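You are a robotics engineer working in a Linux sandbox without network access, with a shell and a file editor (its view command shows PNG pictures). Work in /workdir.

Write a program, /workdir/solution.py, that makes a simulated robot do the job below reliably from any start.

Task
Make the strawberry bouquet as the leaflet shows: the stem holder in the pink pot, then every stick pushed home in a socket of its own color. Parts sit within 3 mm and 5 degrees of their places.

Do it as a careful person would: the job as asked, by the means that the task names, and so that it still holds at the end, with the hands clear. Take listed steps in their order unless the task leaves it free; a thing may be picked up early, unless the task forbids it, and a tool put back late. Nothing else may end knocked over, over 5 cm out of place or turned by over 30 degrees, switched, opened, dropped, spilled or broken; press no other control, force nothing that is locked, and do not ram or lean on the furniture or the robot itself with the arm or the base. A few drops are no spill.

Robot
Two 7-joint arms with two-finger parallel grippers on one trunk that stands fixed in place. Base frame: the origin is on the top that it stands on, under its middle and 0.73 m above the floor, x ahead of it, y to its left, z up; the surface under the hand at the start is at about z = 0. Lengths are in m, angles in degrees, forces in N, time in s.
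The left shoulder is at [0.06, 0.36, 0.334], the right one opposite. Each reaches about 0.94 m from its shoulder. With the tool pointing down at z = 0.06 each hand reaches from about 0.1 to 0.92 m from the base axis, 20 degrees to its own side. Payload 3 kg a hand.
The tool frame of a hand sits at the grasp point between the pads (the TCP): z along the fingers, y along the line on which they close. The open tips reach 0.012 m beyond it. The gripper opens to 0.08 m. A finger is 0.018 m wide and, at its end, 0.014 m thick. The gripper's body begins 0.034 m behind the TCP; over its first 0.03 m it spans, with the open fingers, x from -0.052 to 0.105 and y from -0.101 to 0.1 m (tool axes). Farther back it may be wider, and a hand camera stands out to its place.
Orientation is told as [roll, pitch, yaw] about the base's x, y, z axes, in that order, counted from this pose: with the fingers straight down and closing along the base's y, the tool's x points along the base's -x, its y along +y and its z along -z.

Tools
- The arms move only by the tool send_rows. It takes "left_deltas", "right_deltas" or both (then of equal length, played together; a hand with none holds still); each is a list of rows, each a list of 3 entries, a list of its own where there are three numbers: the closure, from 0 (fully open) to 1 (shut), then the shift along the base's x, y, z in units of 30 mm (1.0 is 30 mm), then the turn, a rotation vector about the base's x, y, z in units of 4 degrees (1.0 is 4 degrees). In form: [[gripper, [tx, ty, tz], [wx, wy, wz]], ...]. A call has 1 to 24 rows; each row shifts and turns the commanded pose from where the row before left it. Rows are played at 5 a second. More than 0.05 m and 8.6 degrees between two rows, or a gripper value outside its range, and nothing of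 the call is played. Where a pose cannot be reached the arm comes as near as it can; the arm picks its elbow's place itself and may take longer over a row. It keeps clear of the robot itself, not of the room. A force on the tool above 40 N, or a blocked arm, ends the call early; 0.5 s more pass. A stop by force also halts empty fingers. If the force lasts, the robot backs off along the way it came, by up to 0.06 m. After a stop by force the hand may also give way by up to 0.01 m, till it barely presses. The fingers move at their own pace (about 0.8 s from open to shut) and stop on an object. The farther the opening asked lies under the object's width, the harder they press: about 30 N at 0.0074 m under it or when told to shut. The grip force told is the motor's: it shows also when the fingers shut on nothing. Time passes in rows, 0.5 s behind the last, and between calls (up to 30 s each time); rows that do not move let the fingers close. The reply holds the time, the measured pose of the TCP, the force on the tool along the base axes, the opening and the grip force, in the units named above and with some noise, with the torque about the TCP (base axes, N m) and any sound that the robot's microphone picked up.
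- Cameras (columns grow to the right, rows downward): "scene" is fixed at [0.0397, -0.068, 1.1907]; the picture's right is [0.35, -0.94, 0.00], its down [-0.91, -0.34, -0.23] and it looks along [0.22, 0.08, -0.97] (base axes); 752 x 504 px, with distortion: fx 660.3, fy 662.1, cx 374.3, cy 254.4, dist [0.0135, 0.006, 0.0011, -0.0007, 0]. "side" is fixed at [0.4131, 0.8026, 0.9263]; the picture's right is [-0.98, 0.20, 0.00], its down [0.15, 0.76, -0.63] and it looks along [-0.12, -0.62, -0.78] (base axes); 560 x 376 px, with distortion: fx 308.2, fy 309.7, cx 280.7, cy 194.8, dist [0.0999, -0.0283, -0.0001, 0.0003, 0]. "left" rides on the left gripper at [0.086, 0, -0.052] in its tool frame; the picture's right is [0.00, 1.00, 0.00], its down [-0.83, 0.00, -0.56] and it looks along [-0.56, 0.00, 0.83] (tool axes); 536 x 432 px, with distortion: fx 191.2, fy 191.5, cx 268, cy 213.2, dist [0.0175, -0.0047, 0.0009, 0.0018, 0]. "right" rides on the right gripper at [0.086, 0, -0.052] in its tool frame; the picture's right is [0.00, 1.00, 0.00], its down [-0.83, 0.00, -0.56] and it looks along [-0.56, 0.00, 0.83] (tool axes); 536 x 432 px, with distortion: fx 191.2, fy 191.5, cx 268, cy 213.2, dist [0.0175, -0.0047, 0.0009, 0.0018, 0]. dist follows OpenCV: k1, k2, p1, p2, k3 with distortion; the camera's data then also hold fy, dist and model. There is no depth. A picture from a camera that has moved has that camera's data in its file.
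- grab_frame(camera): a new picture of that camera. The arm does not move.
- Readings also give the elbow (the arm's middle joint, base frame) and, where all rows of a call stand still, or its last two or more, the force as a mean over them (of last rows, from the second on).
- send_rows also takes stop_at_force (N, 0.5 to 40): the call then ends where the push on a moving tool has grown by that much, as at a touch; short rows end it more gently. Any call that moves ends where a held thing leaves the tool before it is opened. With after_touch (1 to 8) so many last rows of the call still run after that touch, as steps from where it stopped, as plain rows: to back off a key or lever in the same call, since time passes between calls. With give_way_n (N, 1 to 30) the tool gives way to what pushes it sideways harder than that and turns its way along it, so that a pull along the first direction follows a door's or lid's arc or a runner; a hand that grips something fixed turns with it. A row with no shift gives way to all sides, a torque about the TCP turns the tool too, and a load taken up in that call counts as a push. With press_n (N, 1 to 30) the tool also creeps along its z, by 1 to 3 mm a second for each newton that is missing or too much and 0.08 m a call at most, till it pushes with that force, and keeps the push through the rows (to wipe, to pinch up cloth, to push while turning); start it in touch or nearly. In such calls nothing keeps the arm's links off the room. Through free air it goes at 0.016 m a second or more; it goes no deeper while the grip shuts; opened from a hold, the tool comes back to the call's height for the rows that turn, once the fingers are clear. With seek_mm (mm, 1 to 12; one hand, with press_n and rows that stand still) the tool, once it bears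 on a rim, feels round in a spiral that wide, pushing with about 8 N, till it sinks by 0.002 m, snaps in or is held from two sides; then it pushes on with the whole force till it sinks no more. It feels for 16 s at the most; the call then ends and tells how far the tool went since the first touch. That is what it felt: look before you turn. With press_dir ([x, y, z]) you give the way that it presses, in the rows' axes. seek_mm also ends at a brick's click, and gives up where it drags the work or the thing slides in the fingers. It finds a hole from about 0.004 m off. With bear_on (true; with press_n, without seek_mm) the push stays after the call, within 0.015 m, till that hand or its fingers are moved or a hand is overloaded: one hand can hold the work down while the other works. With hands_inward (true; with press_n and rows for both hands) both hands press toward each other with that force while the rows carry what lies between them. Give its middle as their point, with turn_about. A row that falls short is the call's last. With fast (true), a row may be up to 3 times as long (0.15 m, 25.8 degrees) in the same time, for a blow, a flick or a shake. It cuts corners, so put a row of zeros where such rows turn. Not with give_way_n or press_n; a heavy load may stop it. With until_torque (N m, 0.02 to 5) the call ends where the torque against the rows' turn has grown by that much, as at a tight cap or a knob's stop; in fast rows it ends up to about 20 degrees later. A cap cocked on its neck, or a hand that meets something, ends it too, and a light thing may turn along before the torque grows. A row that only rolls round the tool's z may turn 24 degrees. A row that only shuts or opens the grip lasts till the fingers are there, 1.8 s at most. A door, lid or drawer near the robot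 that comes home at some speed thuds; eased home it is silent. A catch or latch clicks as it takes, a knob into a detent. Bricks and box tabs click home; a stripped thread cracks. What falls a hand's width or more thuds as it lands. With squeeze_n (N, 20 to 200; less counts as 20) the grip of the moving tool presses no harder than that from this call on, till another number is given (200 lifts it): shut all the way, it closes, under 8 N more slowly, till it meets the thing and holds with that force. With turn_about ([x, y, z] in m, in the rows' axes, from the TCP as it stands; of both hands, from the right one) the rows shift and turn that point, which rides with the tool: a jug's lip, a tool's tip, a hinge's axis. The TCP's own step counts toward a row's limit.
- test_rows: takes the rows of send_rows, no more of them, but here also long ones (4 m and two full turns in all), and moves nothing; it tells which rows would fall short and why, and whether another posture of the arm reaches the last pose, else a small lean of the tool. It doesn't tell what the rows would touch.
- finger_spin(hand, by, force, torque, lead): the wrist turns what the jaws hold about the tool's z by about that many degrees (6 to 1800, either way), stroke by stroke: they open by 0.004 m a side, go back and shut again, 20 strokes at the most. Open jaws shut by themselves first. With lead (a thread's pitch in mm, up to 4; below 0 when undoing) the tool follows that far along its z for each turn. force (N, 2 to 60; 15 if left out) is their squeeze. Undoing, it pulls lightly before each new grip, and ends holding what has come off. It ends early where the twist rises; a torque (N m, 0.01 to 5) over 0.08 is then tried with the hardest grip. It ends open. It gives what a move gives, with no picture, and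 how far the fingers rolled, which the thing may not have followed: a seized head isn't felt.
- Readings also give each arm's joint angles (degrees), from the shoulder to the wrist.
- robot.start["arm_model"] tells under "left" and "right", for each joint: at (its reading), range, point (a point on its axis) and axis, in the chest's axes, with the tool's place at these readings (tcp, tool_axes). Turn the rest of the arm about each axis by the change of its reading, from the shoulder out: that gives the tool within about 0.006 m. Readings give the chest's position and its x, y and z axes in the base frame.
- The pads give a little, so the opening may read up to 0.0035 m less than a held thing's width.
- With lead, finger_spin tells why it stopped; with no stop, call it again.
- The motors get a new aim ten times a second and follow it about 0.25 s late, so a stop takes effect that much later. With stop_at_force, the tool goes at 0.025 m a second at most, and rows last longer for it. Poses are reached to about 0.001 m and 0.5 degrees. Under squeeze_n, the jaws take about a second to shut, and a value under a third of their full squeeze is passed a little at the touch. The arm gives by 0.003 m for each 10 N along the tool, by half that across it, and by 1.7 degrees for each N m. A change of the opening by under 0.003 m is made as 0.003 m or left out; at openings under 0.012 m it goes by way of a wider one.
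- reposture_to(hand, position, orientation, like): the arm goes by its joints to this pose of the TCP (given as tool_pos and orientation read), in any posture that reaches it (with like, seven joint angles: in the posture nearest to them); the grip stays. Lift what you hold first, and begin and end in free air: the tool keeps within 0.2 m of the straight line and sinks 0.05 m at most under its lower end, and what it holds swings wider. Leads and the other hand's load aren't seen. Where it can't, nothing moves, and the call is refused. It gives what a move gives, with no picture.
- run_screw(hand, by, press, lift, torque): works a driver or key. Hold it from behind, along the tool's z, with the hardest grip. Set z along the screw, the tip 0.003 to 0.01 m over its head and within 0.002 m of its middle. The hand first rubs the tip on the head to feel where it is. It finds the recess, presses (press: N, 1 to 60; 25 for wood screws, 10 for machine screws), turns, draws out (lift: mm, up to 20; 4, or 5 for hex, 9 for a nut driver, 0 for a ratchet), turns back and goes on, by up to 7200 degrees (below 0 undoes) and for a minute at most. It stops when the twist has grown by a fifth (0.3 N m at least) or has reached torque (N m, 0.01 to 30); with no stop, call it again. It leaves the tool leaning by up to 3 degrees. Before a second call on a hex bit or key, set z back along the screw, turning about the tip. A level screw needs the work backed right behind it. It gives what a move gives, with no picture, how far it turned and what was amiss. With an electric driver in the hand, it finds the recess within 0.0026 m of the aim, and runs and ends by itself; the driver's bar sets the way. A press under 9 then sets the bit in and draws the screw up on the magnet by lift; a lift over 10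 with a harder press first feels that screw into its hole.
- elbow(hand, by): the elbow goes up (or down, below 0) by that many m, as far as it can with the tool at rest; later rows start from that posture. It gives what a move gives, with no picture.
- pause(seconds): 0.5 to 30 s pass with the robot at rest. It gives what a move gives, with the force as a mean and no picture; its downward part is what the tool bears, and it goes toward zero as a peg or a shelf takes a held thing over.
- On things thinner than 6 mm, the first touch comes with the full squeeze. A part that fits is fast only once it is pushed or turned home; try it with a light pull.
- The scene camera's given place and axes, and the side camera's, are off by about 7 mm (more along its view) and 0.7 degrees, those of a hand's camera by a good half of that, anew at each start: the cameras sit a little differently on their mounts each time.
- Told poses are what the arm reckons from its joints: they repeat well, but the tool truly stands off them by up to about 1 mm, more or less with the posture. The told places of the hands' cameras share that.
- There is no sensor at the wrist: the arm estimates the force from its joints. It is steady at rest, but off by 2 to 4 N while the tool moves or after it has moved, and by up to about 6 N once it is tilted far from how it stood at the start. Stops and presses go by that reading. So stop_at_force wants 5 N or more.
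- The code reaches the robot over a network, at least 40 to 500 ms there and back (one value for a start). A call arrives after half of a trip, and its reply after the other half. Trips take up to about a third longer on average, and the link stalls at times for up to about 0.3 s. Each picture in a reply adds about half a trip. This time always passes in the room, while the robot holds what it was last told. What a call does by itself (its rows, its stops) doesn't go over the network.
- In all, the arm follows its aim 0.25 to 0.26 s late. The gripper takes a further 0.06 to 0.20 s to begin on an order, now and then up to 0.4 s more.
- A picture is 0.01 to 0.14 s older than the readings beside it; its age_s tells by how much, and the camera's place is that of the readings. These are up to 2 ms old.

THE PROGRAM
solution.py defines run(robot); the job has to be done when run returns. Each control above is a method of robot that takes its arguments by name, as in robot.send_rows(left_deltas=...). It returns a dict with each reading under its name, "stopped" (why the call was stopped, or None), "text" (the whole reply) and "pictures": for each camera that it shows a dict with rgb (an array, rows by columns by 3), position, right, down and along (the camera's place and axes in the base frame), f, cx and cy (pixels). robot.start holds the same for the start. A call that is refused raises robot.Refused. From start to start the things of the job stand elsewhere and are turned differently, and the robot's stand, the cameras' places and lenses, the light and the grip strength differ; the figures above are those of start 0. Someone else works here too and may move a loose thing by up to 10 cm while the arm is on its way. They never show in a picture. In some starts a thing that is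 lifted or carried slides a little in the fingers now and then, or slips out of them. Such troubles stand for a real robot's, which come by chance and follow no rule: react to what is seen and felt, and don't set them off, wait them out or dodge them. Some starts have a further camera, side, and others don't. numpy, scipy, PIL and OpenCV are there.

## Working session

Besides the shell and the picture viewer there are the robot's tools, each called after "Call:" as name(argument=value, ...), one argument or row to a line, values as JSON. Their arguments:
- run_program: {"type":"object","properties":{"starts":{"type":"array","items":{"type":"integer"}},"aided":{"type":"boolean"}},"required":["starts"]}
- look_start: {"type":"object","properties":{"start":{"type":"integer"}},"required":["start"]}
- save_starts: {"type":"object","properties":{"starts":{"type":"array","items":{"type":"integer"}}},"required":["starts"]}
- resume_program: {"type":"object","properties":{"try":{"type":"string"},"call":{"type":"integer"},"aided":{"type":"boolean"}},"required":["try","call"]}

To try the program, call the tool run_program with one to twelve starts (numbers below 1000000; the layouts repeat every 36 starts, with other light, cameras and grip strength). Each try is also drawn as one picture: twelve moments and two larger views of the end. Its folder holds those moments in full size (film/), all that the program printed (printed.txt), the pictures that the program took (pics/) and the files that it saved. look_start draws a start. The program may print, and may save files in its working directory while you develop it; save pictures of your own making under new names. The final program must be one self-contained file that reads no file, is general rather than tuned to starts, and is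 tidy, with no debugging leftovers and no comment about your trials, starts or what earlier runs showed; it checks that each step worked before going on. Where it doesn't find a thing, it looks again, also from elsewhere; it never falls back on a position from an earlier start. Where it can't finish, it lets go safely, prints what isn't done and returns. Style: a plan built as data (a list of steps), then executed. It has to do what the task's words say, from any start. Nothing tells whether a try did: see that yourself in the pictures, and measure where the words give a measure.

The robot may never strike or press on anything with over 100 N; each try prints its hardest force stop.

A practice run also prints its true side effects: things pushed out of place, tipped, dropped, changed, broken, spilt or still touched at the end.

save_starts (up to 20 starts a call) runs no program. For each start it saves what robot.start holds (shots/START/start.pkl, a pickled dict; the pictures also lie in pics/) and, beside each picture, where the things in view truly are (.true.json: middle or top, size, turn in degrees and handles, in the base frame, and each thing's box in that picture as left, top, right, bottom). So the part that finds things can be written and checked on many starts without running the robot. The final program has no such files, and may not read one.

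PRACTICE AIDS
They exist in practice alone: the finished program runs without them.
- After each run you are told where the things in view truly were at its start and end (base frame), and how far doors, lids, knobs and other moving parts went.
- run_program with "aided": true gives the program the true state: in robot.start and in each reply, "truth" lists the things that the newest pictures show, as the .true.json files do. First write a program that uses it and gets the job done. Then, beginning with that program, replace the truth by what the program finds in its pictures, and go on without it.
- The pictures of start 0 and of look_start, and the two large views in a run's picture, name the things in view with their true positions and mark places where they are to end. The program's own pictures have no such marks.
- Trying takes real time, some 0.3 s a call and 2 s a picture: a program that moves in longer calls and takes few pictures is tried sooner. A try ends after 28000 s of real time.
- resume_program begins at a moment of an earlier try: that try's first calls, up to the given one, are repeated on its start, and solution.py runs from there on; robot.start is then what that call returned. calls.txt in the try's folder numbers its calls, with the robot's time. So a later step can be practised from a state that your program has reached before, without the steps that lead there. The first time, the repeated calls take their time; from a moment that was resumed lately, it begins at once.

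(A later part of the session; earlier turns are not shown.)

```bash
cd /workdir && cat src/f_motion.py src/g_work.py
```

```text
# ---------------------------------------------------------------------------- keeping clear

POLE = np.vstack([balls(np.linspace([0, 0, 0.1], [-0.17, 0, 0.8], 24), 0.028),
                  balls(np.linspace([-0.08, 0, 0.065], [0.06, 0, 0.065], 8), 0.042), balls([0, 0, 0.02], 0.055)])
LINK_MARGIN = 12 * MM


class Clearance:
    """Tells how clear one arm, with what it holds, stays of the table's things and the other arm."""

    def __init__(self, arm, table, things, opening, other_arm, held=None):
        self.arm, self.table, self.opening, self.held = arm, table, opening, held
        self.things = things
        self.other_arm, self.bulky = other_arm, np.vstack([POLE, other_arm])
        self.tree = cKDTree(things[:, :3])

    def near(self, points, reach):
        low, high = points.reshape(-1, 3).min(0) - reach, points.reshape(-1, 3).max(0) + reach
        things = np.vstack([self.things, self.bulky])
        return things[((things[:, :3] > low - things[:, 3:]) & (things[:, :3] < high + things[:, 3:])).all(1)]

    def to_things(self, some):
        distance, index = self.tree.query(some[..., :3], k=2, distance_upper_bound=some[..., 3].max() + 0.07)
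        radius = np.append(self.things[:, 3], 0)[index]
        return np.minimum((distance - radius).min(-1) - some[..., 3], 0.05).min(-1)

    def to_points(self, points):
        return self.to_things(np.concatenate([points, 0 * points[..., :1]], -1))

    def hand(self, tools, opening, way_in=0.0, shut_to=None):
        """Gaps of the fingers and of the gripper's body."""
        corners = place(tools, both_fingers(FINGER_CORNERS, opening)), place(tools, BODY_CORNERS)
        gaps = hand_gaps(tools, opening, self.near(np.concatenate(corners, 1), 0.04 + way_in), way_in, shut_to)
        return [np.minimum(gap, self.table.fixed_gap(points).min(1)) for gap, points in zip(gaps, corners)]

    def load(self, tools):
        """Gap of the held thing."""
        if self.held is None:
            return np.ones(len(tools))
        held = place_balls(tools, self.held)
        fixed = (self.table.fixed_gap(held[..., :3]) - held[..., 3]).min(-1)
        return np.minimum(np.minimum(self.to_things(held), ball_gap(held, self.bulky)), fixed)

    def links(self, postures):
        """Gap of the arm's links, less the margin that they need."""
        frames = self.arm.frames(postures)
        links = self.arm.link_balls(frames)
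        moving = links[:, LINK_OF_BALL >= 2]
        hand = place_balls(frames[:, 7], BODY_BALLS[::2] if self.held is None
                           else np.vstack([BODY_BALLS[::2], self.held[::3]]))
        trunk = np.concatenate([links[:, LINK_OF_BALL <= 1], np.broadcast_to(self.arm.foot, (len(links), 3, 4))], 1)
        return np.min([self.to_things(moving), ball_gap(moving, self.bulky), ball_gap(hand, self.other_arm),
                       (self.table.fixed_gap(moving[..., :3]) - moving[..., 3]).min(-1),
                       ball_gap(links[:, -9:], trunk) - 7 * MM, ball_gap(hand, trunk),
                       ball_gap(hand, links[:, 9:17])], 0) - LINK_MARGIN

    def free(self, postures):
        """The least of all gaps, for postures in free air."""
        tools = self.arm.tool(postures)
        return np.min([*self.hand(tools, self.opening), self.load(tools), self.links(postures) + LINK_MARGIN], 0)

    def postures_for(self, tools, near=None, step=8 * DEG, most=3):
        """Clear postures for the tool poses, a few for each: (index of the pose, posture, cost)."""
        index, postures = self.arm.solve(tools, step)
        cost = self.arm.strain(postures)
        if near is not None:
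            cost = cost + 0.05 * ((postures - near) ** 2).sum(1)
        order = np.lexsort((cost, index))
        index, postures, cost = index[order], postures[order], cost[order]
        rank = np.arange(len(index)) - np.searchsorted(index, index)
        keep = np.zeros(len(index), bool)
        for ranks in ((0, 2, 4), range(6, 16, 2), range(16, 60, 2)):
            enough = np.bincount(index[keep], minlength=len(tools)) >= most
            tried = np.nonzero(np.isin(rank, ranks) & ~enough[index])[0]
            if len(tried):
                gap = self.links(postures[tried])
                keep[tried] = gap > 0
                cost[tried] += np.exp(-np.maximum(gap, 0) / 0.01)
        return index[keep], postures[keep], cost[keep]

    def route(self, start, goal):
        """Waypoints, the goal last, between which the joints can move evenly; None if none are found."""
        ends = np.array([start, goal])
        end_gaps = self.free(ends)

        def passable(a, b):
            coarse = np.linspace(a, b, 5)
            postures = np.linspace(b, a, int(self.arm.apart(coarse[1:], coarse[:-1]).sum() / 0.015) + 2, endpoint=False)
            for some in (postures[::5], postures):
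                away = self.arm.apart(some[:, None], ends)
                needed = (end_gaps - 0.2 * np.abs(end_gaps) - MM + 6 * margin * away).min(1)
                if (self.free(some) < np.minimum(needed, margin)).any():
                    return False
            return True

        for margin, attempts in ((0.022, 120), (0.012, 300), (0.006, 500)):
            path = [start, goal] if passable(start, goal) else self.search(ends, passable, attempts)
            if path:
                short = [0]
                while short[-1] < len(path) - 1:
                    short.append(next(j for j in range(len(path) - 1, short[-1], -1)
                                      if j == short[-1] + 1 or passable(path[short[-1]], path[j])))
                return [path[j] for j in short[1:]]
        return None

    def search(self, ends, passable, attempts):
        """Grows paths from both ends, first by straight moves of the hand and then at random, until two meet."""
        paths, outward = [[[end]] for end in ends], np.sign(self.arm.shoulder[1])
        low, high = self.arm.low + np.array([6, 6, 6, 56, 6, 6, 6]) * DEG, self.arm.high - 6 * DEG
        escapes = [(side, self.arm.follow(ends[side], shifted(self.arm.tool(ends[side]), np.array(shift)), step=0.03))
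                   for shift in ((0, 0, 0.06), (0, 0, 0.13), (0.06, 0, 0.1), (0.15, 0, 0.12), (0.1, 0.1 * outward, 0.1))
                   for side in (0, 1)]
        aims = [(side, trail[-1]) for side, trail in escapes if trail is not None] + [(0, rest_posture(self.arm))]
        for attempt in range(attempts):
            if attempt < len(aims):
                side, aim = aims[attempt]
            else:
                side = attempt % 2
                aim = paths[side][RANDOM.integers(len(paths[side]))][-1]
                aim = aim + RANDOM.choice([0, 0.2]) * (rest_posture(self.arm) - aim)
                aim = np.clip(aim + RANDOM.normal(0, RANDOM.uniform(0.05, 0.4), 7), low, high)
            own, other = (sorted(some, key=lambda path: norm(path[-1] - aim))[:2] for some in (paths[side], paths[1 - side]))
            grown = next((path + [aim] for path in own if passable(path[-1], aim)), None)
            if grown:
                paths[side].append(grown)
                met = next((path for path in other if passable(aim, path[-1])), None)
                if met:
                    return (grown + met[::-1])[::1 - 2 * side]
        return None


def rest_posture(arm):
    """Hand high above the arm's own side, and the shoulder turned so that it leaves most room for the other arm."""
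    return np.array([50, -5, -47, 92, 0, 95, 5] if arm.name == "right" else [-50, -5, 60, 92, 0, 95, 10]) * DEG


# ---------------------------------------------------------------------------- driving the robot

EMPTY = 1.2 * MM  # the opening under which the fingers have nothing between them


def gripped(thing, frame):
    """A twin of the thing with this frame in the tool's; fits may turn it about the pads."""
    twin = Stick(thing.kind, frame) if thing.kind else make_holder(frame)
    twin.hinge = invert(frame) @ pose(axes=axes_from(frame[:3, 2], np.cross(EY, frame[:3, 2])))
    twin.leeway = leeway([2, 1, 2], [3, 5, 0.2 if thing.kind else 3])
    return twin


class Hand:
    """One arm of the robot: its pose, its grip and its camera."""

    def __init__(self, driver, name):
        self.driver, self.name = driver, name
        self.arm = Arm(name, driver.robot.start)
        self.closure = 1 - self.opening / FULL_OPENING
        self.held = None  # the thing in the fingers, with its frame in the tool's
        self.measured = self.confirmed = 0  # how often it was measured, and how often in a row it was found where it was

    def reading(self, key):
        return np.array(self.driver.readings[f"{self.name}_{key}"], float)

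    @property
    def tool(self):
        turn = Rotation.from_euler("xyz", self.reading("orientation"), degrees=True)
        return pose(self.reading("tool_pos"), turn.as_matrix() @ TOOL_DOWN)

    @property
    def posture(self):
        return self.reading("joint angles") * DEG * self.arm.sense

    @property
    def opening(self):
        return float(self.reading("opening"))

    @property
    def on_head(self):
        return self.opening > 4 * SHAFT_RADIUS

    @property
    def load(self):
        """The held thing, in the base frame."""
        return self.held.at(self.tool @ self.held.frame)

    def take(self, thing, frame):
        """Notes that the fingers have closed on the thing, which has this frame in the tool's."""
        self.held, self.confirmed, self.measured = gripped(thing, frame), -1, 0

    def balls(self):
        own = self.arm.balls(self.posture, self.opening)
        return own if self.held is None else np.vstack([own, self.load.balls()])

    def send(self, rows, **options):
        rows = [[float(np.clip(self.closure, 0, 1)), (shift / 0.03).tolist(), (turn / (4 * DEG)).tolist()]
                for shift, turn in rows]
        return self.driver.call("send_rows", **{f"{self.name}_deltas": rows}, **options)

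    def move(self, goal, step=0.015, **options):
        """A straight move.  Returns why it stopped early, or None."""
        shift, turn = offset(self.tool, goal)
        count = int(np.ceil(max(norm(shift) / step, norm(turn) / (5 * DEG), 1)))
        for first in range(0, count, 24):
            stopped = self.send([(shift / count, turn / count)] * min(24, count - first), **options)
            if stopped:
                return stopped
        return "refused: out of reach" if norm(self.tool[:3, 3] - goal[:3, 3]) > 9 * MM else None

    def grip(self, opening, squeeze=200):
        if opening == 0 or abs(opening - self.opening) > 1.5 * MM:
            self.closure = 1 - opening / FULL_OPENING
            for _ in range(2):
                if not self.send([(np.zeros(3), np.zeros(3))], squeeze_n=squeeze):
                    break

    def swing(self, posture):
        """An even move of the joints, in parts short enough to stay near a straight line."""
        start = self.posture
        for parts in range(1, 12):
            steps = np.linspace(start, posture, 8 * parts + 1)
            points = self.arm.tool(steps)[:, :3, 3]
            arcs = np.array([points[8 * i:8 * i + 9] for i in range(parts)])
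            bulge = norm(arcs - np.linspace(arcs[:, 0], arcs[:, -1], 9, axis=1)).max()
            dip = (arcs[:, [0, -1], 2].min(1) - arcs[..., 2].min(1)).max()
            if bulge < 0.08 and dip < 0.025 and np.abs(posture - start).max() < parts * 100 * DEG:
                break
        for target in steps[8::8]:
            tool = self.arm.tool(target)
            turn = Rotation.from_matrix(tool[:3, :3] @ TOOL_DOWN).as_euler("xyz", degrees=True)
            stopped = self.driver.call("reposture_to", hand=self.name, position=tool[:3, 3].tolist(),
                                       orientation=turn.tolist(), like=(target / DEG * self.arm.sense).tolist())
            if stopped:
                return stopped
            if self.arm.apart(self.posture, target) > 0.05:
                return "the arm took another posture"
        return None


# Where each hand's camera stands in a survey: x, y and which way it is turned.
STATIONS = {"left": [(0.42, 0.53, -10), (0.28, 0.49, 20), (0.27, 0.31, 0), (0.42, 0.30, -50), (0.41, 0.12, -80),
                     (0.24, 0.14, -30), (0.34, 0.0, 30)],
            "right": [(0.42, -0.40, 10), (0.27, -0.38, 0), (0.24, -0.20, 25), (0.42, -0.20, 60), (0.41, -0.01, 90),
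                      (0.22, -0.04, 40), (0.35, 0.08, -20)]}
SURVEY_HEIGHT = 0.295
SEEN = 0.25  # the evidence from which on a thing counts as seen


def aimed_cameras(spots, target, yaws):
    """Tool poses that put the camera on the spots, looking at the target."""
    along = unit(target - spots)
    down = unit(across(heading(yaws), along))
    return pose(spots, np.stack([np.cross(down, along), down, along], -1)) @ invert(CAMERA_MOUNT)


def backdrop(eyes, points):
    """Where the lines of sight through the points meet the table's top; far away if they don't."""
    rays = unit(points - eyes)
    return eyes + rays * eyes[..., 2:] / np.maximum(-rays[..., 2:], 0.01)


def held_up(hand, reason):
    """A move that the robot refused has touched nothing."""
    return (Detour if reason.startswith("refused") else Setback)(f"the {hand.name} hand was held up ({reason})")


def best_fit(trials, reaches, unseen=0.5):
    """Fits each thing to its picture.  Returns the one borne out best, the first being favoured, and its evidence."""
    rated = []
    for thing, view in trials:
        fit([thing], [view], reaches)
        rated.append((thing, evidence(thing, view, unseen)))
    return max(rated, key=lambda pair: pair[1] * (1.15 if pair is rated[0] else 1))


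def jostled(frame):
    """The frame, and the same a little off in each direction."""
    return [frame, *shifted(frame, np.vstack([np.eye(3), -np.eye(3)]) * 6 * MM)]


class Workplace:
    """The robot, together with what it knows of the table."""

    def __init__(self, robot):
        self.robot, self.readings, self.knocks = robot, robot.start, 0
        self.hands = {name: Hand(self, name) for name in HANDS}
        self.cameras = {name: Camera() for name in HANDS}
        self.table = Table(*green_extent([View(picture, Camera()) for picture in robot.start["pictures"].values()]))

    def call(self, control, **arguments):
        try:
            self.readings = getattr(self.robot, control)(**arguments)
        except self.robot.Refused as refusal:
            return f"refused: {refusal}"
        for hand in self.hands.values():
            if hand.held and (hand.opening < EMPTY or f"({hand.name} hand): the held thing left" in str(self.readings["stopped"])):
                hand.held, hand.closure = None, 1 - hand.opening / FULL_OPENING
                raise Setback(f"the {hand.name} hand has lost its load")
        return self.readings["stopped"]

    def other(self, hand):
        return self.hands[OTHER[hand.name]]

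    def clearance(self, hand, things=None):
        return Clearance(hand.arm, self.table, self.table.obstacles() if things is None else things, hand.opening,
                         self.other(hand).balls(), hand.held and hand.held.balls())

    def travel(self, hand, posture, things=None):
        if hand.arm.apart(hand.posture, posture) < 8 * MM:
            return
        route = self.clearance(hand, things).route(hand.posture, posture)
        if route is None:
            raise Detour(f"the {hand.name} hand has no clear way")
        for waypoint in route:
            stopped = hand.swing(waypoint)
            if stopped:
                self.knocks += "force" in stopped
                raise held_up(hand, stopped)

    def park(self, hand, things=None):
        self.travel(hand, rest_posture(hand.arm), things)

    def go_to_any(self, hand, tools, costs, things=None):
        """Goes to the cheapest of the tool poses that is in free air and can be reached.  Tells if there was one."""
        clear = self.clearance(hand, things)
        roomy = np.nonzero(np.min([*clear.hand(tools, hand.opening), clear.load(tools)], 0) > 12 * MM)[0]
        index, postures, strain = clear.postures_for(tools[roomy], hand.posture, 10 * DEG, 1)
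        for posture in postures[np.argsort(0.5 * strain + costs[roomy[index]])[:12:4]]:
            with suppress(Detour):
                self.travel(hand, posture, things)
                return True
        return False

    def look(self, hand, without=None):
        """A picture from the hand's camera, less its own gripper; its place is reckoned from the tool's."""
        view = View(self.robot.grab_frame(camera=hand.name)["pictures"][hand.name], self.cameras[hand.name])
        view.told = hand.tool @ CAMERA_MOUNT
        view.hide_gripper(hand.tool, hand.opening)
        loads = [some.load.balls() for some in self.hands.values() if some.held and some is not without]
        view.bodies = np.vstack([POLE, self.other(hand).arm.balls(self.other(hand).posture, self.other(hand).opening),
                                 hand.balls()[:15], *loads])
        return view

    def look_from(self, hand, spot, target, yaw, things):
        """A picture from the nearest viewpoint that can be reached, or None."""
        toward_middle = -np.sign(spot[1])
        changes = grid([0, -0.04, 0.04], np.array([0, 0.05, 0.1]) * toward_middle, [0, 0.03, 0.06, 0.1, 0.15, 0.2],
                       np.array([0, -25, 25, -55, 55, -90, 90]) * DEG)
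        tools = aimed_cameras(spot + changes[:, :3], target, yaw + changes[:, 3])
        if not self.go_to_any(hand, tools, 15 * norm(changes[:, :3]) + 0.5 * np.abs(changes[:, 3]), things):
            return None
        view = self.look(hand)
        view.paint_balls(view.open, view.bodies, MM)
        return view

    def survey(self):
        """Looks over the whole table, from places that differ a little each time, and models it anew."""
        things, views = np.vstack([self.table.obstacles(), self.table.unseen()]), []
        for hand in sorted(self.hands.values(), key=lambda hand: hand.held is not None):
            self.park(hand)
        for hand in self.hands.values():
            for x, y, yaw in STATIONS[hand.name] + RANDOM.uniform(-1, 1, (7, 3)) * [0.02, 0.02, 20]:
                target = self.table.middle + [x, y, 0]
                views.append(self.look_from(hand, target + EZ * SURVEY_HEIGHT, target, yaw * DEG, things))
            self.park(hand, things)
        in_hand = [hand.held for hand in self.hands.values() if hand.held]
        self.table = read_table(list(filter(None, views)), in_hand, self.table)

    def shown(self, thing, view, twin=None):
        """The picture, less the parts where the robot or other things hide this one."""
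        return view.clear_for(twin or thing, np.vstack([self.table.obstacles(thing), view.bodies]))

    def stands(self, stick, view):
        """Fits a stick that was just pushed home to the picture, and tells if it leans no more than its socket allows."""
        view, upright = self.shown(stick, view), stick.axis
        fit([stick], [view], (7, 4, 2.5, 1.5))
        return evidence(stick, view) > SEEN and angle_between(stick.axis, upright) < 6 * DEG

    def spot(self, thing, view, guesses=(), play=None, needed=SEEN):
        """A twin of the thing where the picture shows it, near its frame or the guessed ones; or None.

        An arm's told pose is off by a little, differently in each posture, so a hand is steered by
        where its own camera shows a thing from close by.
        """
        play = play or (([3, 3, 2.5], [2, 2, 4]) if thing.kind else ([3, 3, 1], [0.2, 0.2, 2]))
        trials = [thing.at(frame).loosened(leeway(*play)) for frame in list(guesses) or [thing.frame]]
        best, borne_out = best_fit([(trial, self.shown(thing, view, trial)) for trial in trials], (7, 4, 2.5, 1.5))
        return best if borne_out > needed else None

    def spot_in_pot(self, view):
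        """The seated holder as the picture shows it, going by the pot's rim, which the sticks hide least."""
        pot, holder = self.table.pot, self.table.holder
        seen = self.spot(pot, view, needed=0.2)
        if seen is None or norm(seen.position - pot.position) > 8 * MM:
            raise Setback("the pot is not where it was seen")
        shift = self.spot(pot, view, play=(1, 0.2), needed=-1).position - pot.position
        return self.spot(holder, view, [shifted(holder.frame, shift)], (0.5, [0.2, 0.2, 1.2]), needed=-1)

    def refit_hold(self, hand, view, reaches, guesses=()):
        """The held thing fitted to the picture, and the picture with its place told in the tool's frame."""
        view = view.relative_to(hand.tool)
        return best_fit([(hand.held.at(frame), view) for frame in list(guesses) or [hand.held.frame]], reaches)[0], view

    def measure_hold(self, hand):
        """Finds out where the held stick's tip is, by looking at it before bare table.  Tells if it was seen."""
        hand.measured += 1
        things = np.vstack([self.table.obstacles(), POLE, *(some.arm.foot for some in self.hands.values())])
        clear = Clearance(None, self.table, things, 0, things[:0])
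        for attempt in range(4):
            scale = RANDOM.uniform(min(attempt / 3, 0.6), 1, (600, 1))
            shifts, turns = (RANDOM.normal(0, size, (600, 3)) * scale for size in (0.1, 0.5))
            tools = pose(hand.tool[:3, 3] + shifts, Rotation.from_rotvec(turns).as_matrix() @ hand.tool[:3, :3])
            eyes = place(tools, CAMERA_MOUNT[None, :3, 3])
            ground = backdrop(eyes, place(tools, np.linspace(hand.held.position, hand.held.tip, 4)[1:]))
            room = clear.to_points(np.linspace(0.7 * eyes + 0.3 * ground, ground, 16, axis=2))
            bare = ((unit(ground - eyes)[:, -1, 2] < -0.55) & (room[:, -1] > 0.025) & self.table.inside(ground[:, -1], 0.1)
                    & (ground[:, -1, 0] > 0.15) & (tools[:, 2, 3] < 0.55))
            costs = 10 * norm(shifts) + 2 * norm(turns) - 20 * room.sum(1)
            if bare.any() and self.go_to_any(hand, tools[bare], costs[bare]):
                view = self.look(hand)
                view.shaded = True
                trial, view = self.refit_hold(hand, view, (10, 6, 3, 2, 1.5), jostled(hand.held.frame))
                if evidence(trial, view) > SEEN and coloured(trial, view) > 0.45 and shows_tip(view, trial):
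                    hand.confirmed = hand.confirmed + 1 if norm(trial.tip - hand.held.tip) < 2.5 * MM else 0
                    hand.held.frame = trial.frame
                    return True
        return False

    def look_across(self, hand):
        """The other hand's picture of the plane in which the held stick can swing, or None."""
        watcher, tool, reach = self.other(hand), hand.tool, norm(hand.held.balls()[:, :3]).max() + 0.01
        plane = place(tool, rings([(reach * share, 0) for share in (0.4, 0.7, 1)])[:, [0, 2, 1]])
        sides = unit(RANDOM.normal([0, 0, 0.3], 0.4, (800, 3)) + np.outer(RANDOM.choice([-1, 1], 800), EY))
        eyes = place(tool, sides * RANDOM.uniform(0.19, 0.26, (800, 1)))
        marks = np.vstack([plane[:24:3], np.linspace(hand.load.position, hand.load.tip, 8)])
        sight_lines = np.linspace(eyes[:, None], marks, 10, axis=2)[:, :, :-1]
        hidden = ball_gap(balls(sight_lines, 0).reshape(-1, 9, 4), place_balls(tool, BODY_BALLS)).reshape(800, -1) < 0
        costs = 5 * (1 - np.abs(sides[:, 1])) + 6 * hidden.mean(1) + 3 * (1 - self.before_green(eyes[:, None], marks).mean(1))
        some = np.repeat(np.argsort(costs)[:150], 3)
        tools = aimed_cameras(eyes[some], tool[:3, 3], RANDOM.uniform(0, 2 * np.pi, len(some)))
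        if not self.go_to_any(watcher, tools, costs[some], np.vstack([self.table.obstacles(), balls(plane, 0.015)])):
            return None
        return self.look(watcher, without=hand)

    def before_green(self, eyes, points):
        ground = backdrop(eyes, points)
        return self.table.inside(ground, 0.03) & (np.abs(ground[..., 0] - self.table.middle[0] - 0.28) < 0.2)

    def find_load(self, hand):
        """Finds the held stick, wherever it has swung or slid to between the pads.  Tells if it was seen."""
        view = self.look_across(hand)
        if view is None:
            return False
        held, tool = hand.held, hand.tool
        turns, belows, asides = grid(np.arange(0, 360, 3) * DEG, [0] if hand.on_head else span(0.022, held.kind.length, 0.005),
                                     np.array([-8, -4, 0, 4, 8]) * MM).T
        frames = pose(axes=spin(1, turns)) @ pose(np.outer(belows, held.axis) + np.outer(asides, np.cross(EY, held.axis)),
                                                  held.frame[:3, :3])
        mask = view.open.copy()
        view.paint_balls(mask, view.bodies)
        heads = fuse([view], place(tool @ frames, held.core), View.colours, [mask])[..., SHADE[held.kind.colour]].mean(1)
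        shafts = fuse([view], place(tool @ frames, np.outer(-span(*held.shaft, 5 * MM), EZ)), View.lines, [mask]).mean(1)
        votes, guesses = shafts * (1 if hand.on_head else heads), [held.frame]
        for _ in range(6):
            guesses.append(frames[np.argmax(votes)])
            votes[(norm(frames[:, :3, 3] - guesses[-1][:3, 3]) < 0.015) & (frames[:, :3, 2] @ guesses[-1][:3, 2] > 0.98)] = 0
        trials = [gripped(held, frame).at(tool @ frame) for frame in guesses]
        for trial in trials:
            trial.leeway = leeway(4, [1, 5, 10 * held.kind.flat + 0.01])
        seen, borne_out = best_fit([(trial, self.shown(held, view, trial)) for trial in trials], (7, 4, 2.5, 1.5), unseen=0.1)
        if borne_out > SEEN:
            hand.take(held, invert(tool) @ seen.frame)
        return borne_out > SEEN

    def has_slid(self, hand, view, by_tip):
        trial, view = self.refit_hold(hand, view, (4, 2.5, 1.5))
        gain = evidence(trial, view) - evidence(hand.held, view)
        return (hand.confirmed < 2 and norm(trial.tip - hand.held.tip) > 2.2 * MM
                and gain > (0.02 if by_tip and shows_tip(view, trial) else 0.1))
```

```bash
cd /workdir && d=runs/035_start149 && cut -c1-260 $d/log.txt | tail -n 62 | grep -v "see#.* pot " ; cut -c1-300 $d/printed.txt | head -12
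```

```text
1127     hold#141 was 0.29 ev 0.63 [.55,.8,.82] at [-0.7,0.1,2.7] tip [-14.5,0.4,87.3] err [0.1,-0.9,1.4] tilt 0 dtip [0.4,2.4,0.4] TIP
1127   INSERT right 9 cost 0.1 call 593
1134     hold#142 was 0.09 ev 0.64 [.61,.72,.82] dtip [-3.8,-2.6,0.4] 
Another way is needed: the stick has slid in the fingers.
1137     hold#143 was 0.10 ev 0.65 [.6,.75,.78] at [-0.4,0.5,3.5] tip [-14.1,-2.4,88.1] err [-0.2,0.5,1.8] tilt 0 dtip [0.4,-2.8,0.8] TIP
1137   INSERT right 9 cost 0.0 call 600
1138     hold#144 was 0.56 ev 0.66 [.61,.75,.82] dtip [-2.5,0.0,0.2] 
Another way is needed: the stick has slid in the fingers.
1142     hold#145 was 0.63 ev 0.65 [.59,.76,.71] at [-0.7,0.6,3.6] tip [-14.1,-2.6,88.1] err [-0.7,0.6,1.8] tilt 0 dtip [-0.1,-0.2,0.0] TIP
1142   INSERT right 9 cost 0.0 call 605
1144     hold#146 was 0.54 ev 0.66 [.61,.76,.83] dtip [-2.2,0.2,0.4] 
Another way is needed: the stick has slid in the fingers.
1148     hold#147 was 0.52 ev 0.65 [.62,.72,.85] at [-1.0,0.7,4.4] tip [-14.1,-2.3,89.0] err [0.2,0.0,0.8] tilt 1 dtip [0.0,0.3,0.9] TIP
1148   INSERT right 9 cost 0.0 call 611
1151     hold#148 was 0.58 ev 0.67 [.63,.76,.82] dtip [-1.4,-0.3,0.1] 
1151     see#148 holder  ev 0.30 [] d [-0.3,-0.1,0.1] 0deg err [0.5,0.0,-0.7]
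1154     hold#149 was 0.60 ev 0.64 [.61,.71,.78] dtip [-1.5,-0.3,-0.2] 
1154     see#149 holder  ev 0.31 [] d [-0.5,-0.3,0.1] 0deg err [0.3,-0.2,-0.7]
1154     off [0.2,-0.8,5.4] ang 0.1
1157     touch short 9.0
1162     stands#150 True ev 0.65 [.73,.5,.87] lean 2.8  err [0.2,0.9,-1.8] tilt -1
1162   PICK left pink [.245,-.023,.016] set [55,-70,315,0,2,0,9] cost 6.3 exit 2 call 621
1179     see#151 pink  ev 0.70 [.66,.79,.84] d [0.5,0.8,-0.4] 0deg err [0.3,0.9,0.0] tilt 1
1184     shut 2.5 of 4.0 grips 35.5 0.0
1211     across#152 pink  ev 0.59 [.73,.32,.78] d [1.1,-0.6,3.0] 3deg eye [.15,.15,.11] err [0.3,0.5,0.4] tilt -0
1213     see#153 pink  ev 0.65 [.69,.56,.83] d [-1.0,0.5,0.7] 1deg err [-0.4,1.1,1.0] tilt -0
1213   TAKE right pink [.348,.068,.269] set [0,50,300,0,4,0,8] cost 4.3 exit None call 646
1220     shut 33.0 of 35.0 grips 21.6 20.2
1236     hold#154 was 0.53 ev 0.67 [.57,.86,.78] at [-1.6,-0.4,3.3] tip [63.2,1.1,59.4] err [0.4,0.5,0.9] tilt 2 dtip [0.9,0.7,-1.2] TIP
1236   INSERT right 16 cost 0.6 call 656
1246     hold#155 was 0.43 ev 0.46 [.54,.3,.7] dtip [0.9,-3.6,-1.5] 
1246     see#155 holder  ev 0.39 [] d [0.3,0.2,0.5] 0deg err [1.1,0.8,0.4]
1249     hold#156 was 0.34 ev 0.48 [.58,.28,.64] dtip [1.4,4.0,-2.2] 
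Another way is needed: the stick has slid in the fingers.
1254     hold#157 was 0.59 ev 0.63 [.52,.85,.75] at [-1.7,-0.5,3.1] tip [63.4,1.4,58.7] err [0.4,0.4,1.2] tilt 2 dtip [0.2,0.3,-0.7] TIP
1254   INSERT right 16 cost 0.6 call 666
1257     hold#158 was 0.41 ev 0.43 [.54,.22,.69] dtip [1.1,-3.4,-1.3] 
1257     see#158 holder  ev 0.40 [] d [0.2,0.1,0.5] 0deg err [0.9,0.7,0.3]
1260     hold#159 was 0.27 ev 0.46 [.57,.24,.64] dtip [1.0,3.7,-1.4] 
Another way is needed: the stick has slid in the fingers.
1265     hold#160 was 0.51 ev 0.53 [.53,.54,.73] at [-1.9,-0.2,3.3] tip [63.4,1.5,58.8] err [0.3,0.1,1.1] tilt 1 dtip [0.0,0.1,0.0] TIP
1265   INSERT right 16 cost 0.6 call 673
1269     hold#161 was 0.42 ev 0.46 [.59,.22,.68] dtip [0.3,-2.6,-0.4] 
1269     see#161 holder  ev 0.39 [] d [0.3,0.1,0.2] 0deg err [0.9,0.6,-0.3]
1272     hold#162 was 0.40 ev 0.47 [.57,.26,.63] dtip [0.9,3.6,-1.5] 
1272     see#162 holder  ev 0.42 [] d [-0.3,-0.1,0.0] 0deg err [1.4,0.3,0.5]
1272     off [-0.1,0.1,5.0] ang 0.3
1275     touch short 9.1
1280     stands#163 True ev 0.43 [.53,.24,.72] lean 0.1  err [-2.2,2.3,0.9] tilt -4
1334 SURVEY pics 164-177 sticks 9 loose 9 planted 0 seated False
1334   PICK left pink [.282,-.164,.129] set [0,40,195,0,4,0,8] cost 1.2 exit 1 call 725
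Setback: the left hand was held up (stopped (left hand): the force on the tool passed its limit at 43 N (the readings are from after the stop); the commanded pose is now the measured one).
Setback: the right hand was held up (stopped (right hand): the force on the tool passed its limit at 54 N (the readings are from after the stop); the commanded pose is now the measured one).
1446 SURVEY pics 189-202 sticks 16 loose 0 planted 16 seated True
Setback: the next thing is not in sight.
1501 SURVEY pics 203-216 sticks 17 loose 0 planted 17 seated True
d: the stick has slid in the fingers.
Setback: the left hand was held up (stopped (left hand): the force on the tool passed its limit at 43 N (the r
Setback: the right hand was held up (stopped (right hand): the force on the tool passed its limit at 54 N (the
Setback: the next thing is not in sight.
t 1501 cpu 132 calls 833 pics 216 mem 1774
```

```bash
cd /workdir && cat src/i_job.py
```

```text
# ---------------------------------------------------------------------------- doing things

TOUCH, GENTLE, FIRM = 7, 20, 30  # N: a touch, the grip on a head, and that on a shaft
CLOSE_LOOK = 25 * MM  # how far from a tight grasp a second picture is taken
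HOVER = 5 * MM  # height of a stick's tip over its socket for the last picture
OVERSHOOT = 7 * MM  # how far beyond its place a thing is aimed, so that a touch ends the move
TWIST = 2.5 * DEG  # how far a heart's face may be turned from its place
PATIENCE = 9  # attempts after which a stick is put down to be picked up afresh
FEELERS = (0, 2 * MM, -2 * MM)  # where the tip is tried, toward the camera and away from it


def squared_up(thing, grasp):
    """The thing's frame in the tool's, once the pads have drawn it to their middle and laid it flat against them."""
    short, aside = grasp.settings[4:6]
    middle, turn = place(thing.frame @ grasp.tool, np.array([[0, -aside, short]]))[0], np.eye(3)
    if thing.kind and not grasp.on_head:
        turn = turn_onto(thing.axis, across(thing.axis, EY))
    elif thing.kind and thing.kind.flat and abs(thing.frame[1, 1]) > 0.7:
        turn = turn_onto(thing.frame[:3, 1], EY * thing.frame[1, 1])
    return pose(across(middle, EY), turn) @ pose(-middle) @ thing.frame


class Job(Workplace):
    """The handling of the things; each action checks its outcome and raises Setback if it failed."""

    def __init__(self, robot):
        super().__init__(robot)
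        self.shunned = []  # tool poses that did not work
        self.attempts = 0  # to plant the stick in hand
        self.pot_places = []  # where the pot stood at first, and where someone else has put it since

    @property
    def planner(self):
        return Planner(self.table, self.hands, self.shunned)

    @property
    def loaded(self):
        return next((hand for hand in self.hands.values() if hand.held), None)

    def go_to_start(self, way, posture=None):
        try:
            self.travel(way.hand, way.posture if posture is None else posture)
        except Setback:
            self.shunned.append(way.tool)
            raise

    @contextmanager
    def taking(self, way, posture=None):
        """Goes to the start of the way.  After a setback the hand comes back there, and the way is shunned."""
        self.go_to_start(way, posture)
        start = way.hand.tool
        try:
            yield
        except Setback as setback:
            if not isinstance(setback, Slide):
                self.shunned.append(way.tool)
            way.hand.move(start, step=0.01, stop_at_force=20)
            raise

    def ease(self, hand, goal, force=TOUCH):
        """A straight move that ends at a touch.  Returns how far from the goal it ended."""
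        stopped = hand.move(goal, step=5 * MM, stop_at_force=force)
        if stopped and "force" not in stopped:
            raise held_up(hand, stopped)
        return norm(hand.tool[:3, 3] - goal[:3, 3]) if stopped else 0.0

    def back_off(self, hand):
        """Out along the way in, and on for as long again where there is room."""
        shift = -hand.tool[:3, 2] * BACK_OFF
        twice = self.farther(hand, hand.posture, shift, 2) is not None
        hand.move(shifted(hand.tool, shift * (1 + twice)), step=0.01, stop_at_force=20)

    def farther(self, hand, posture, shift, times=1):
        """The posture after so many straight moves, if the last leads into more open room; else None."""
        trail = hand.arm.follow(posture, shifted(hand.arm.tool(posture), shift * times))
        if trail is not None:
            gaps = self.clearance(hand).free(trail[len(trail) * (times - 1) // times:])
            if gaps.min() >= min(gaps[0] - MM, 8 * MM):
                return trail[-1]
        return None

    def release(self, hand, play):
        hand.held = None
        hand.grip(hand.opening + 2 * MM + 2 * play)

    def go_in(self, way, seen):
        """Brings the open fingers round the thing by sight.  Returns its frame in the tool's."""
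        hand, grasp, thing = way.hand, way.grasp, way.thing
        for distance in (CLOSE_LOOK, 0) if grasp.cost > 2 else (0,):
            if seen is None:
                raise Setback("a thing is not where it was seen")
            if not way.suits(seen):
                raise Setback("a thing has moved")
            short = self.ease(hand, backed(shifted(way.tool, way.shift_for(seen)), distance))
            if short > 3 * MM:
                raise Setback(f"the {hand.name} hand met something on its way in")
            if short:
                hand.move(backed(hand.tool, 0.7 * MM))
            if distance:
                seen = self.spot(thing, self.look(hand), [seen.frame]) or seen
        return invert(hand.tool) @ seen.frame

    def shut(self, way, squeeze):
        """Shuts the fingers, and tells if they stop at the thing's width."""
        hand, grasp, on_head = way.hand, way.grasp, way.thing.kind and way.grasp.on_head
        hand.grip(0, GENTLE if on_head else squeeze)
        return max(grasp.width - 6 * MM, EMPTY) < hand.opening < grasp.width + (8 if on_head else 3) * MM

    @contextmanager
    def reaching(self, way):
        """Brings the hand to a thing on the table, and gives the thing's frame in the tool's."""
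        hand = way.hand
        self.park(self.other(hand))
        if self.clearance(hand).hand(hand.tool[None], hand.opening, shut_to=0)[0][0] < 3 * MM:
            self.park(hand)
        hand.grip(min(hand.opening, way.grasp.opening))
        with self.taking(way):
            hand.grip(way.grasp.opening)
            yield self.go_in(way, self.spot(way.thing, self.look(hand)))

    def drag(self, way):
        """Slides a lying stick along under the fingertips."""
        hand, press = way.hand, dict(press_n=5, press_dir=[0, 0, -1])
        with self.reaching(way):
            hand.send([(np.zeros(3), np.zeros(3))] * 5, **press)
            if hand.move(shifted(hand.tool, way.exit[0]), step=4 * MM, stop_at_force=15, **press):
                self.shunned.append(way.tool)
        hand.move(backed(hand.tool), step=0.01, stop_at_force=20)
        self.survey()

    def pick(self, way):
        hand, thing = way.hand, way.thing
        with self.reaching(way) as frame:
            if not self.shut(way, FIRM):
                hand.grip(way.grasp.opening)
                raise Setback(f"the {hand.name} hand did not get hold")
            hand.take(thing, squared_up(thing.at(frame), way.grasp))
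            self.table.remove(thing)
            self.attempts = 0
            start = hand.tool
            for shift in way.exit:
                if self.ease(hand, shifted(start, shift), 15) > 0.02:
                    self.ease(hand, start)
                    self.release(hand, 4 * MM)
                    raise Setback("a thing is caught where it lies")

    def hand_over(self, giver, going_on):
        ways = self.planner.hand_over(giver, going_on)
        if ways is None:
            raise Detour("the hands find no way to meet")
        (give, take), taker = ways, self.other(giver)
        self.park(taker)
        self.go_to_start(give)
        take.thing = giver.load
        taker.grip(take.grasp.opening)
        if not (self.find_load(giver) or self.find_load(giver)):
            raise Detour("the stick cannot be made out between the hands")
        if not take.suits(giver.load):
            raise Slide("the stick has turned in the fingers")
        held = giver.held
        with self.taking(take):
            seen = self.spot(giver.load, self.look(taker, without=giver), jostled(giver.load.frame))
            if seen is None or not take.suits(seen):
                raise Slide("the stick is not where it was between the hands")
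            frame = self.go_in(take, seen)
            giver.grip(0, GENTLE)  # a stick breaks between two firm grips
            giver.held = None  # the taker may draw the stick out of the giver's fingers
            if not self.shut(take, GENTLE) and (giver.opening > EMPTY or taker.opening < EMPTY):
                giver.held = held
                taker.grip(take.grasp.opening)
                raise Setback(f"the {taker.name} hand did not get hold")
        taker.take(held, squared_up(held.at(frame), take.grasp))
        self.release(giver, RELEASE)
        if not take.grasp.on_head:
            taker.grip(0, FIRM)
        giver.move(backed(giver.tool), stop_at_force=20)
        self.park(giver)

    def take_aim(self, way, far):
        """Looks from over the socket.  Returns the holder as seen from here, and the tool pose that puts the stick home."""
        hand = way.hand
        view = self.look(hand)
        if self.has_slid(hand, view, by_tip=far):
            raise Slide("the stick has slid in the fingers")
        holder = self.spot_in_pot(view)
        home, tool = home_in(holder, way.socket), way.tool if far else hand.tool
        tilt = np.cross((tool @ hand.held.frame)[:3, 2], home[:3, 2]) * far
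        axes = Rotation.from_rotvec(tilt).as_matrix() @ (tool @ hand.held.frame)[:3, :3]
        length = EZ * hand.held.kind.length
        return holder, pose(place(home, -length[None])[0], axes) @ pose(length) @ invert(hand.held.frame)

    def insert(self, way):
        """Pushes the held stick home and lets go."""
        hand, table = way.hand, self.table
        out = table.home(way.socket)[:3, 2]
        self.park(self.other(hand))
        with self.taking(way, self.farther(hand, way.posture, out * 0.03)):
            holder, target = self.take_aim(way, far=True)
            for feeler in FEELERS:
                if self.ease(hand, shifted(target, out * (SOCKET_DEPTH + HOVER))) > 3 * MM:
                    raise Setback("the stick met something on its way to the socket")
                holder, target = self.take_aim(way, far=False)
                aim = shifted(target, feeler * unit(across(target[:3, 0], out)))
                self.ease(hand, shifted(aim, out * (SOCKET_DEPTH + HOVER - 2 * MM)))
                short = self.ease(hand, shifted(aim, -out * OVERSHOOT))
                if 0 < short < OVERSHOOT + 4 * MM:
                    break
                hand.move(shifted(aim, out * (SOCKET_DEPTH + HOVER + 3 * MM)), step=0.01)
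                if not short:
                    raise Detour("the stick finds no bottom")
            else:
                raise Detour("the stick does not find its socket")
        home = home_in(holder, way.socket)
        stick = Stick(hand.held.kind, pose(home[:3, 3], axes_from(out, hand.load.frame[:3, 0])), socket=way.socket)
        hold = hand.held.frame
        table.sticks.append(stick)
        self.leave_standing(hand, stick)
        for _ in range(2 * stick.kind.flat):
            twist = (offset(home, stick.frame)[1] @ out + np.pi / 2) % np.pi - np.pi / 2
            if abs(twist) < TWIST:
                break
            if self.ease(hand, stick.frame @ pose(axes=spin(2, -twist)) @ invert(hold)) < 3 * MM:
                hand.grip(0, GENTLE)  # the pads turn the heart's face outward again
            self.leave_standing(hand, stick)
        stick.frame = table.holder.frame @ invert(holder.frame) @ stick.frame

    def leave_standing(self, hand, stick):
        """Lets go of a stick in its socket, backs off and looks at it."""
        hand.held = None
        hand.grip(stick.kind.thickness + 9 * MM)
        self.back_off(hand)
        if not self.stands(stick, self.look(hand)):
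            stick.socket = None
            raise Setback("the stick is not seen standing in its socket")

    def set_down(self, hand, target):
        """Lowers the held thing till it touches, lets go and backs off."""
        self.ease(hand, shifted(target, EZ * 0.02))
        self.ease(hand, shifted(target, -EZ * 5 * MM))
        frame, kind = hand.load.frame, hand.held.kind
        if hand.tool[2, 3] - target[2, 3] > 5 * MM and not kind:  # a stick that hangs low lies down by itself
            raise Detour("something is in the way of setting down")
        self.release(hand, 6 * MM)
        self.back_off(hand)
        if kind:
            self.table.sticks.append(Stick(kind, frame))
        else:
            self.table.holder = make_holder(frame)

    def unload(self):
        """Puts what is held on a free spot, by way of the other hand where it must."""
        for slope in np.array([12, 12, 12, 70]) * DEG:
            way = self.planner.lay_down(self.loaded, slope)
            if way:
                break
            if self.loaded.held.kind:
                with suppress(Detour):
                    self.hand_over(self.loaded, for_laying_down)
        else:
            raise Setback("there is no place to put a thing down")
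        self.park(self.other(way.hand))
        with self.taking(way):
            self.set_down(way.hand, way.tool)
        self.survey()

    def deliver(self, hand):
        """Gets the held stick into a socket, changing hands where it must."""
        outlook = Outlook(self.planner, hand.held.kind)
        for _ in range(4):
            if hand.on_head and angle_between(-hand.held.axis, spin(1, 15 * DEG) @ EZ) < 53 * DEG and hand.measured < 5:
                self.park(self.other(hand))
                way = self.planner.plant(hand, outlook.urgency) if self.measure_hold(hand) else None
                if cost_of(way) < min(outlook.handing_on(hand, True) + 3, IMPOSSIBLE):
                    return self.insert(way)
            self.hand_over(hand, outlook.going_on)
            hand = self.other(hand)
        raise Detour("the stick cannot be brought to a socket")

    def clear_away(self, way):
        """Moves a stick out of the way."""
        if way.drags:
            self.drag(way)
        else:
            self.pick(way)
            self.unload()

    def fetch(self, wanted, going_on):
        """Picks up the one of wanted() that is most pressing, first clearing away what lies in the way."""
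        for _ in range(8):
            if not wanted():
                raise Setback("the next thing is not in sight")
            way = self.planner.toward(wanted(), going_on)
            if way is None:
                break
            if way.thing in wanted() and not way.drags:
                self.pick(way)
                return way.hand
            self.clear_away(way)
        raise Setback("the next thing is out of reach")

    # The steps of the plan.

    def draw_pot(self):
        """Where the arms have no room to work round the pot, takes it by its wall and draws it a little aside."""
        if all(norm(self.table.pot.position - spot) > POT_PLAY + 6 * MM for spot in self.pot_places):
            self.pot_places.append(self.table.pot.position)
        way = None if self.loaded else self.planner.draw_pot(self.pot_places)
        if way is None:
            return
        hand = way.hand
        with self.reaching(way):
            try:
                if not self.shut(way, FIRM):
                    raise Setback(f"the {hand.name} hand did not get hold of the pot")
                for shift in (EZ * 3 * MM, way.exit[0], -EZ * 3 * MM):
                    self.ease(hand, shifted(hand.tool, shift), 20)
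            finally:
                hand.grip(way.grasp.opening)
        hand.move(backed(hand.tool), step=0.01, stop_at_force=20)
        self.survey()

    def seat_holder(self):
        if self.loaded and self.loaded.held.kind:
            self.unload()
        hand = self.loaded or self.fetch(lambda: [self.table.holder], anyhow)
        way, table = self.planner.seat(hand), self.table
        if way is None:
            self.unload()
            raise Detour("the pot is out of this hand's reach")
        axes = (way.tool @ hand.held.frame)[:3, :3]
        self.park(self.other(hand))
        with self.taking(way):
            view = self.look(hand)
            held, own_view = self.refit_hold(hand, view, (7, 4, 2.5, 1.5))
            if evidence(held, own_view) > SEEN:
                hand.held.frame = held.frame
            pot = self.spot(table.pot, view)
            if pot is None or norm(pot.position - table.pot.position) > 0.01:
                raise Setback("the pot has moved")
            seat = pose(pot.position + EZ * HOLDER_SEAT, axes)
            self.set_down(hand, seat @ invert(hand.held.frame))
        seen = self.spot(table.holder, self.look(hand), [seat])
        if seen is None or norm(seen.position - seat[:3, 3]) > 6 * MM:
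            raise Setback("the holder is not seen to sit in the pot")
        table.holder.frame = pose(table.pot.position + EZ * HOLDER_SEAT, axes_from(EZ, seen.frame[:3, 0]))

    def make_room(self, kind):
        """Moves away the sticks that the bouquet would fence in once it has this kind."""
        for _ in range(5):
            way = None if self.loaded else self.planner.fenced_in(kind)
            if way is None:
                return
            self.clear_away(way)

    def plant_stick(self, kind):
        self.attempts += 1
        if self.loaded and (self.loaded.held.kind is not kind or self.attempts > PATIENCE):
            self.unload()
        if not self.loaded:
            outlook = Outlook(self.planner, kind)
            if not outlook.possible:
                raise Setback(f"no socket for a {kind.name} can be reached")
            self.fetch(lambda: self.table.waiting(kind), outlook.going_on)
        self.deliver(self.loaded)

    def let_go(self):
        """Puts down whatever is still held, and takes both hands out of the way."""
        for _ in range(3):
            with suppress(Exception):
                if self.loaded:
                    self.unload()
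                for hand in self.hands.values():
                    self.park(hand)


# ---------------------------------------------------------------------------- the plan

@dataclass(frozen=True)
class Step:
    """One line of the plan; it is due until the bouquet has this many sticks of the kind."""
    action: str
    kind: Kind = None
    count: int = 0
    tries: int = 25

    def due(self, table):
        if self.kind is None:
            return not table.seated
        return table.seated and table.planted(self.kind) < self.count

    def carry_out(self, job):
        getattr(job, self.action)(*[self.kind] * (self.kind is not None))


PLAN = [Step("draw_pot", tries=4), Step("seat_holder")] + [
    step for kind in KINDS
    for step in [Step("make_room", kind, 1, tries=5)] + [Step("plant_stick", kind, count + 1) for count in range(kind.count)]]
SURVEYS = 25
KNOCKS = 4  # after so many the table is not as it was understood, and the work is given up


def work_through(job, tries):
    """Carries out the steps that are due.  Tells whether there was any."""
    busy = False
    for step in PLAN:
        while step.due(job.table) and tries[step] < step.tries:
            tries[step] += 1
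            busy = True
            try:
                step.carry_out(job)
                break
            except Detour as detour:
                print(f"Another way is needed: {detour}.")
    return busy


def run(robot):
    job, tries = Job(robot), dict.fromkeys(PLAN, 0)
    for _ in range(SURVEYS):
        try:
            job.survey()
            if not work_through(job, tries):
                break
        except Exception as setback:  # whatever it was, a new survey starts from what is there
            print(f"Setback: {setback}.")
        if job.knocks >= KNOCKS:
            break
    job.let_go()
    if not job.table.seated:
        print("Not done: the stem holder is not in the pot.")
    for kind in KINDS:
        if job.table.free_sockets(kind):
            print(f"Not done: {len(job.table.free_sockets(kind))} of the sockets for a {kind.name} are empty.")
```

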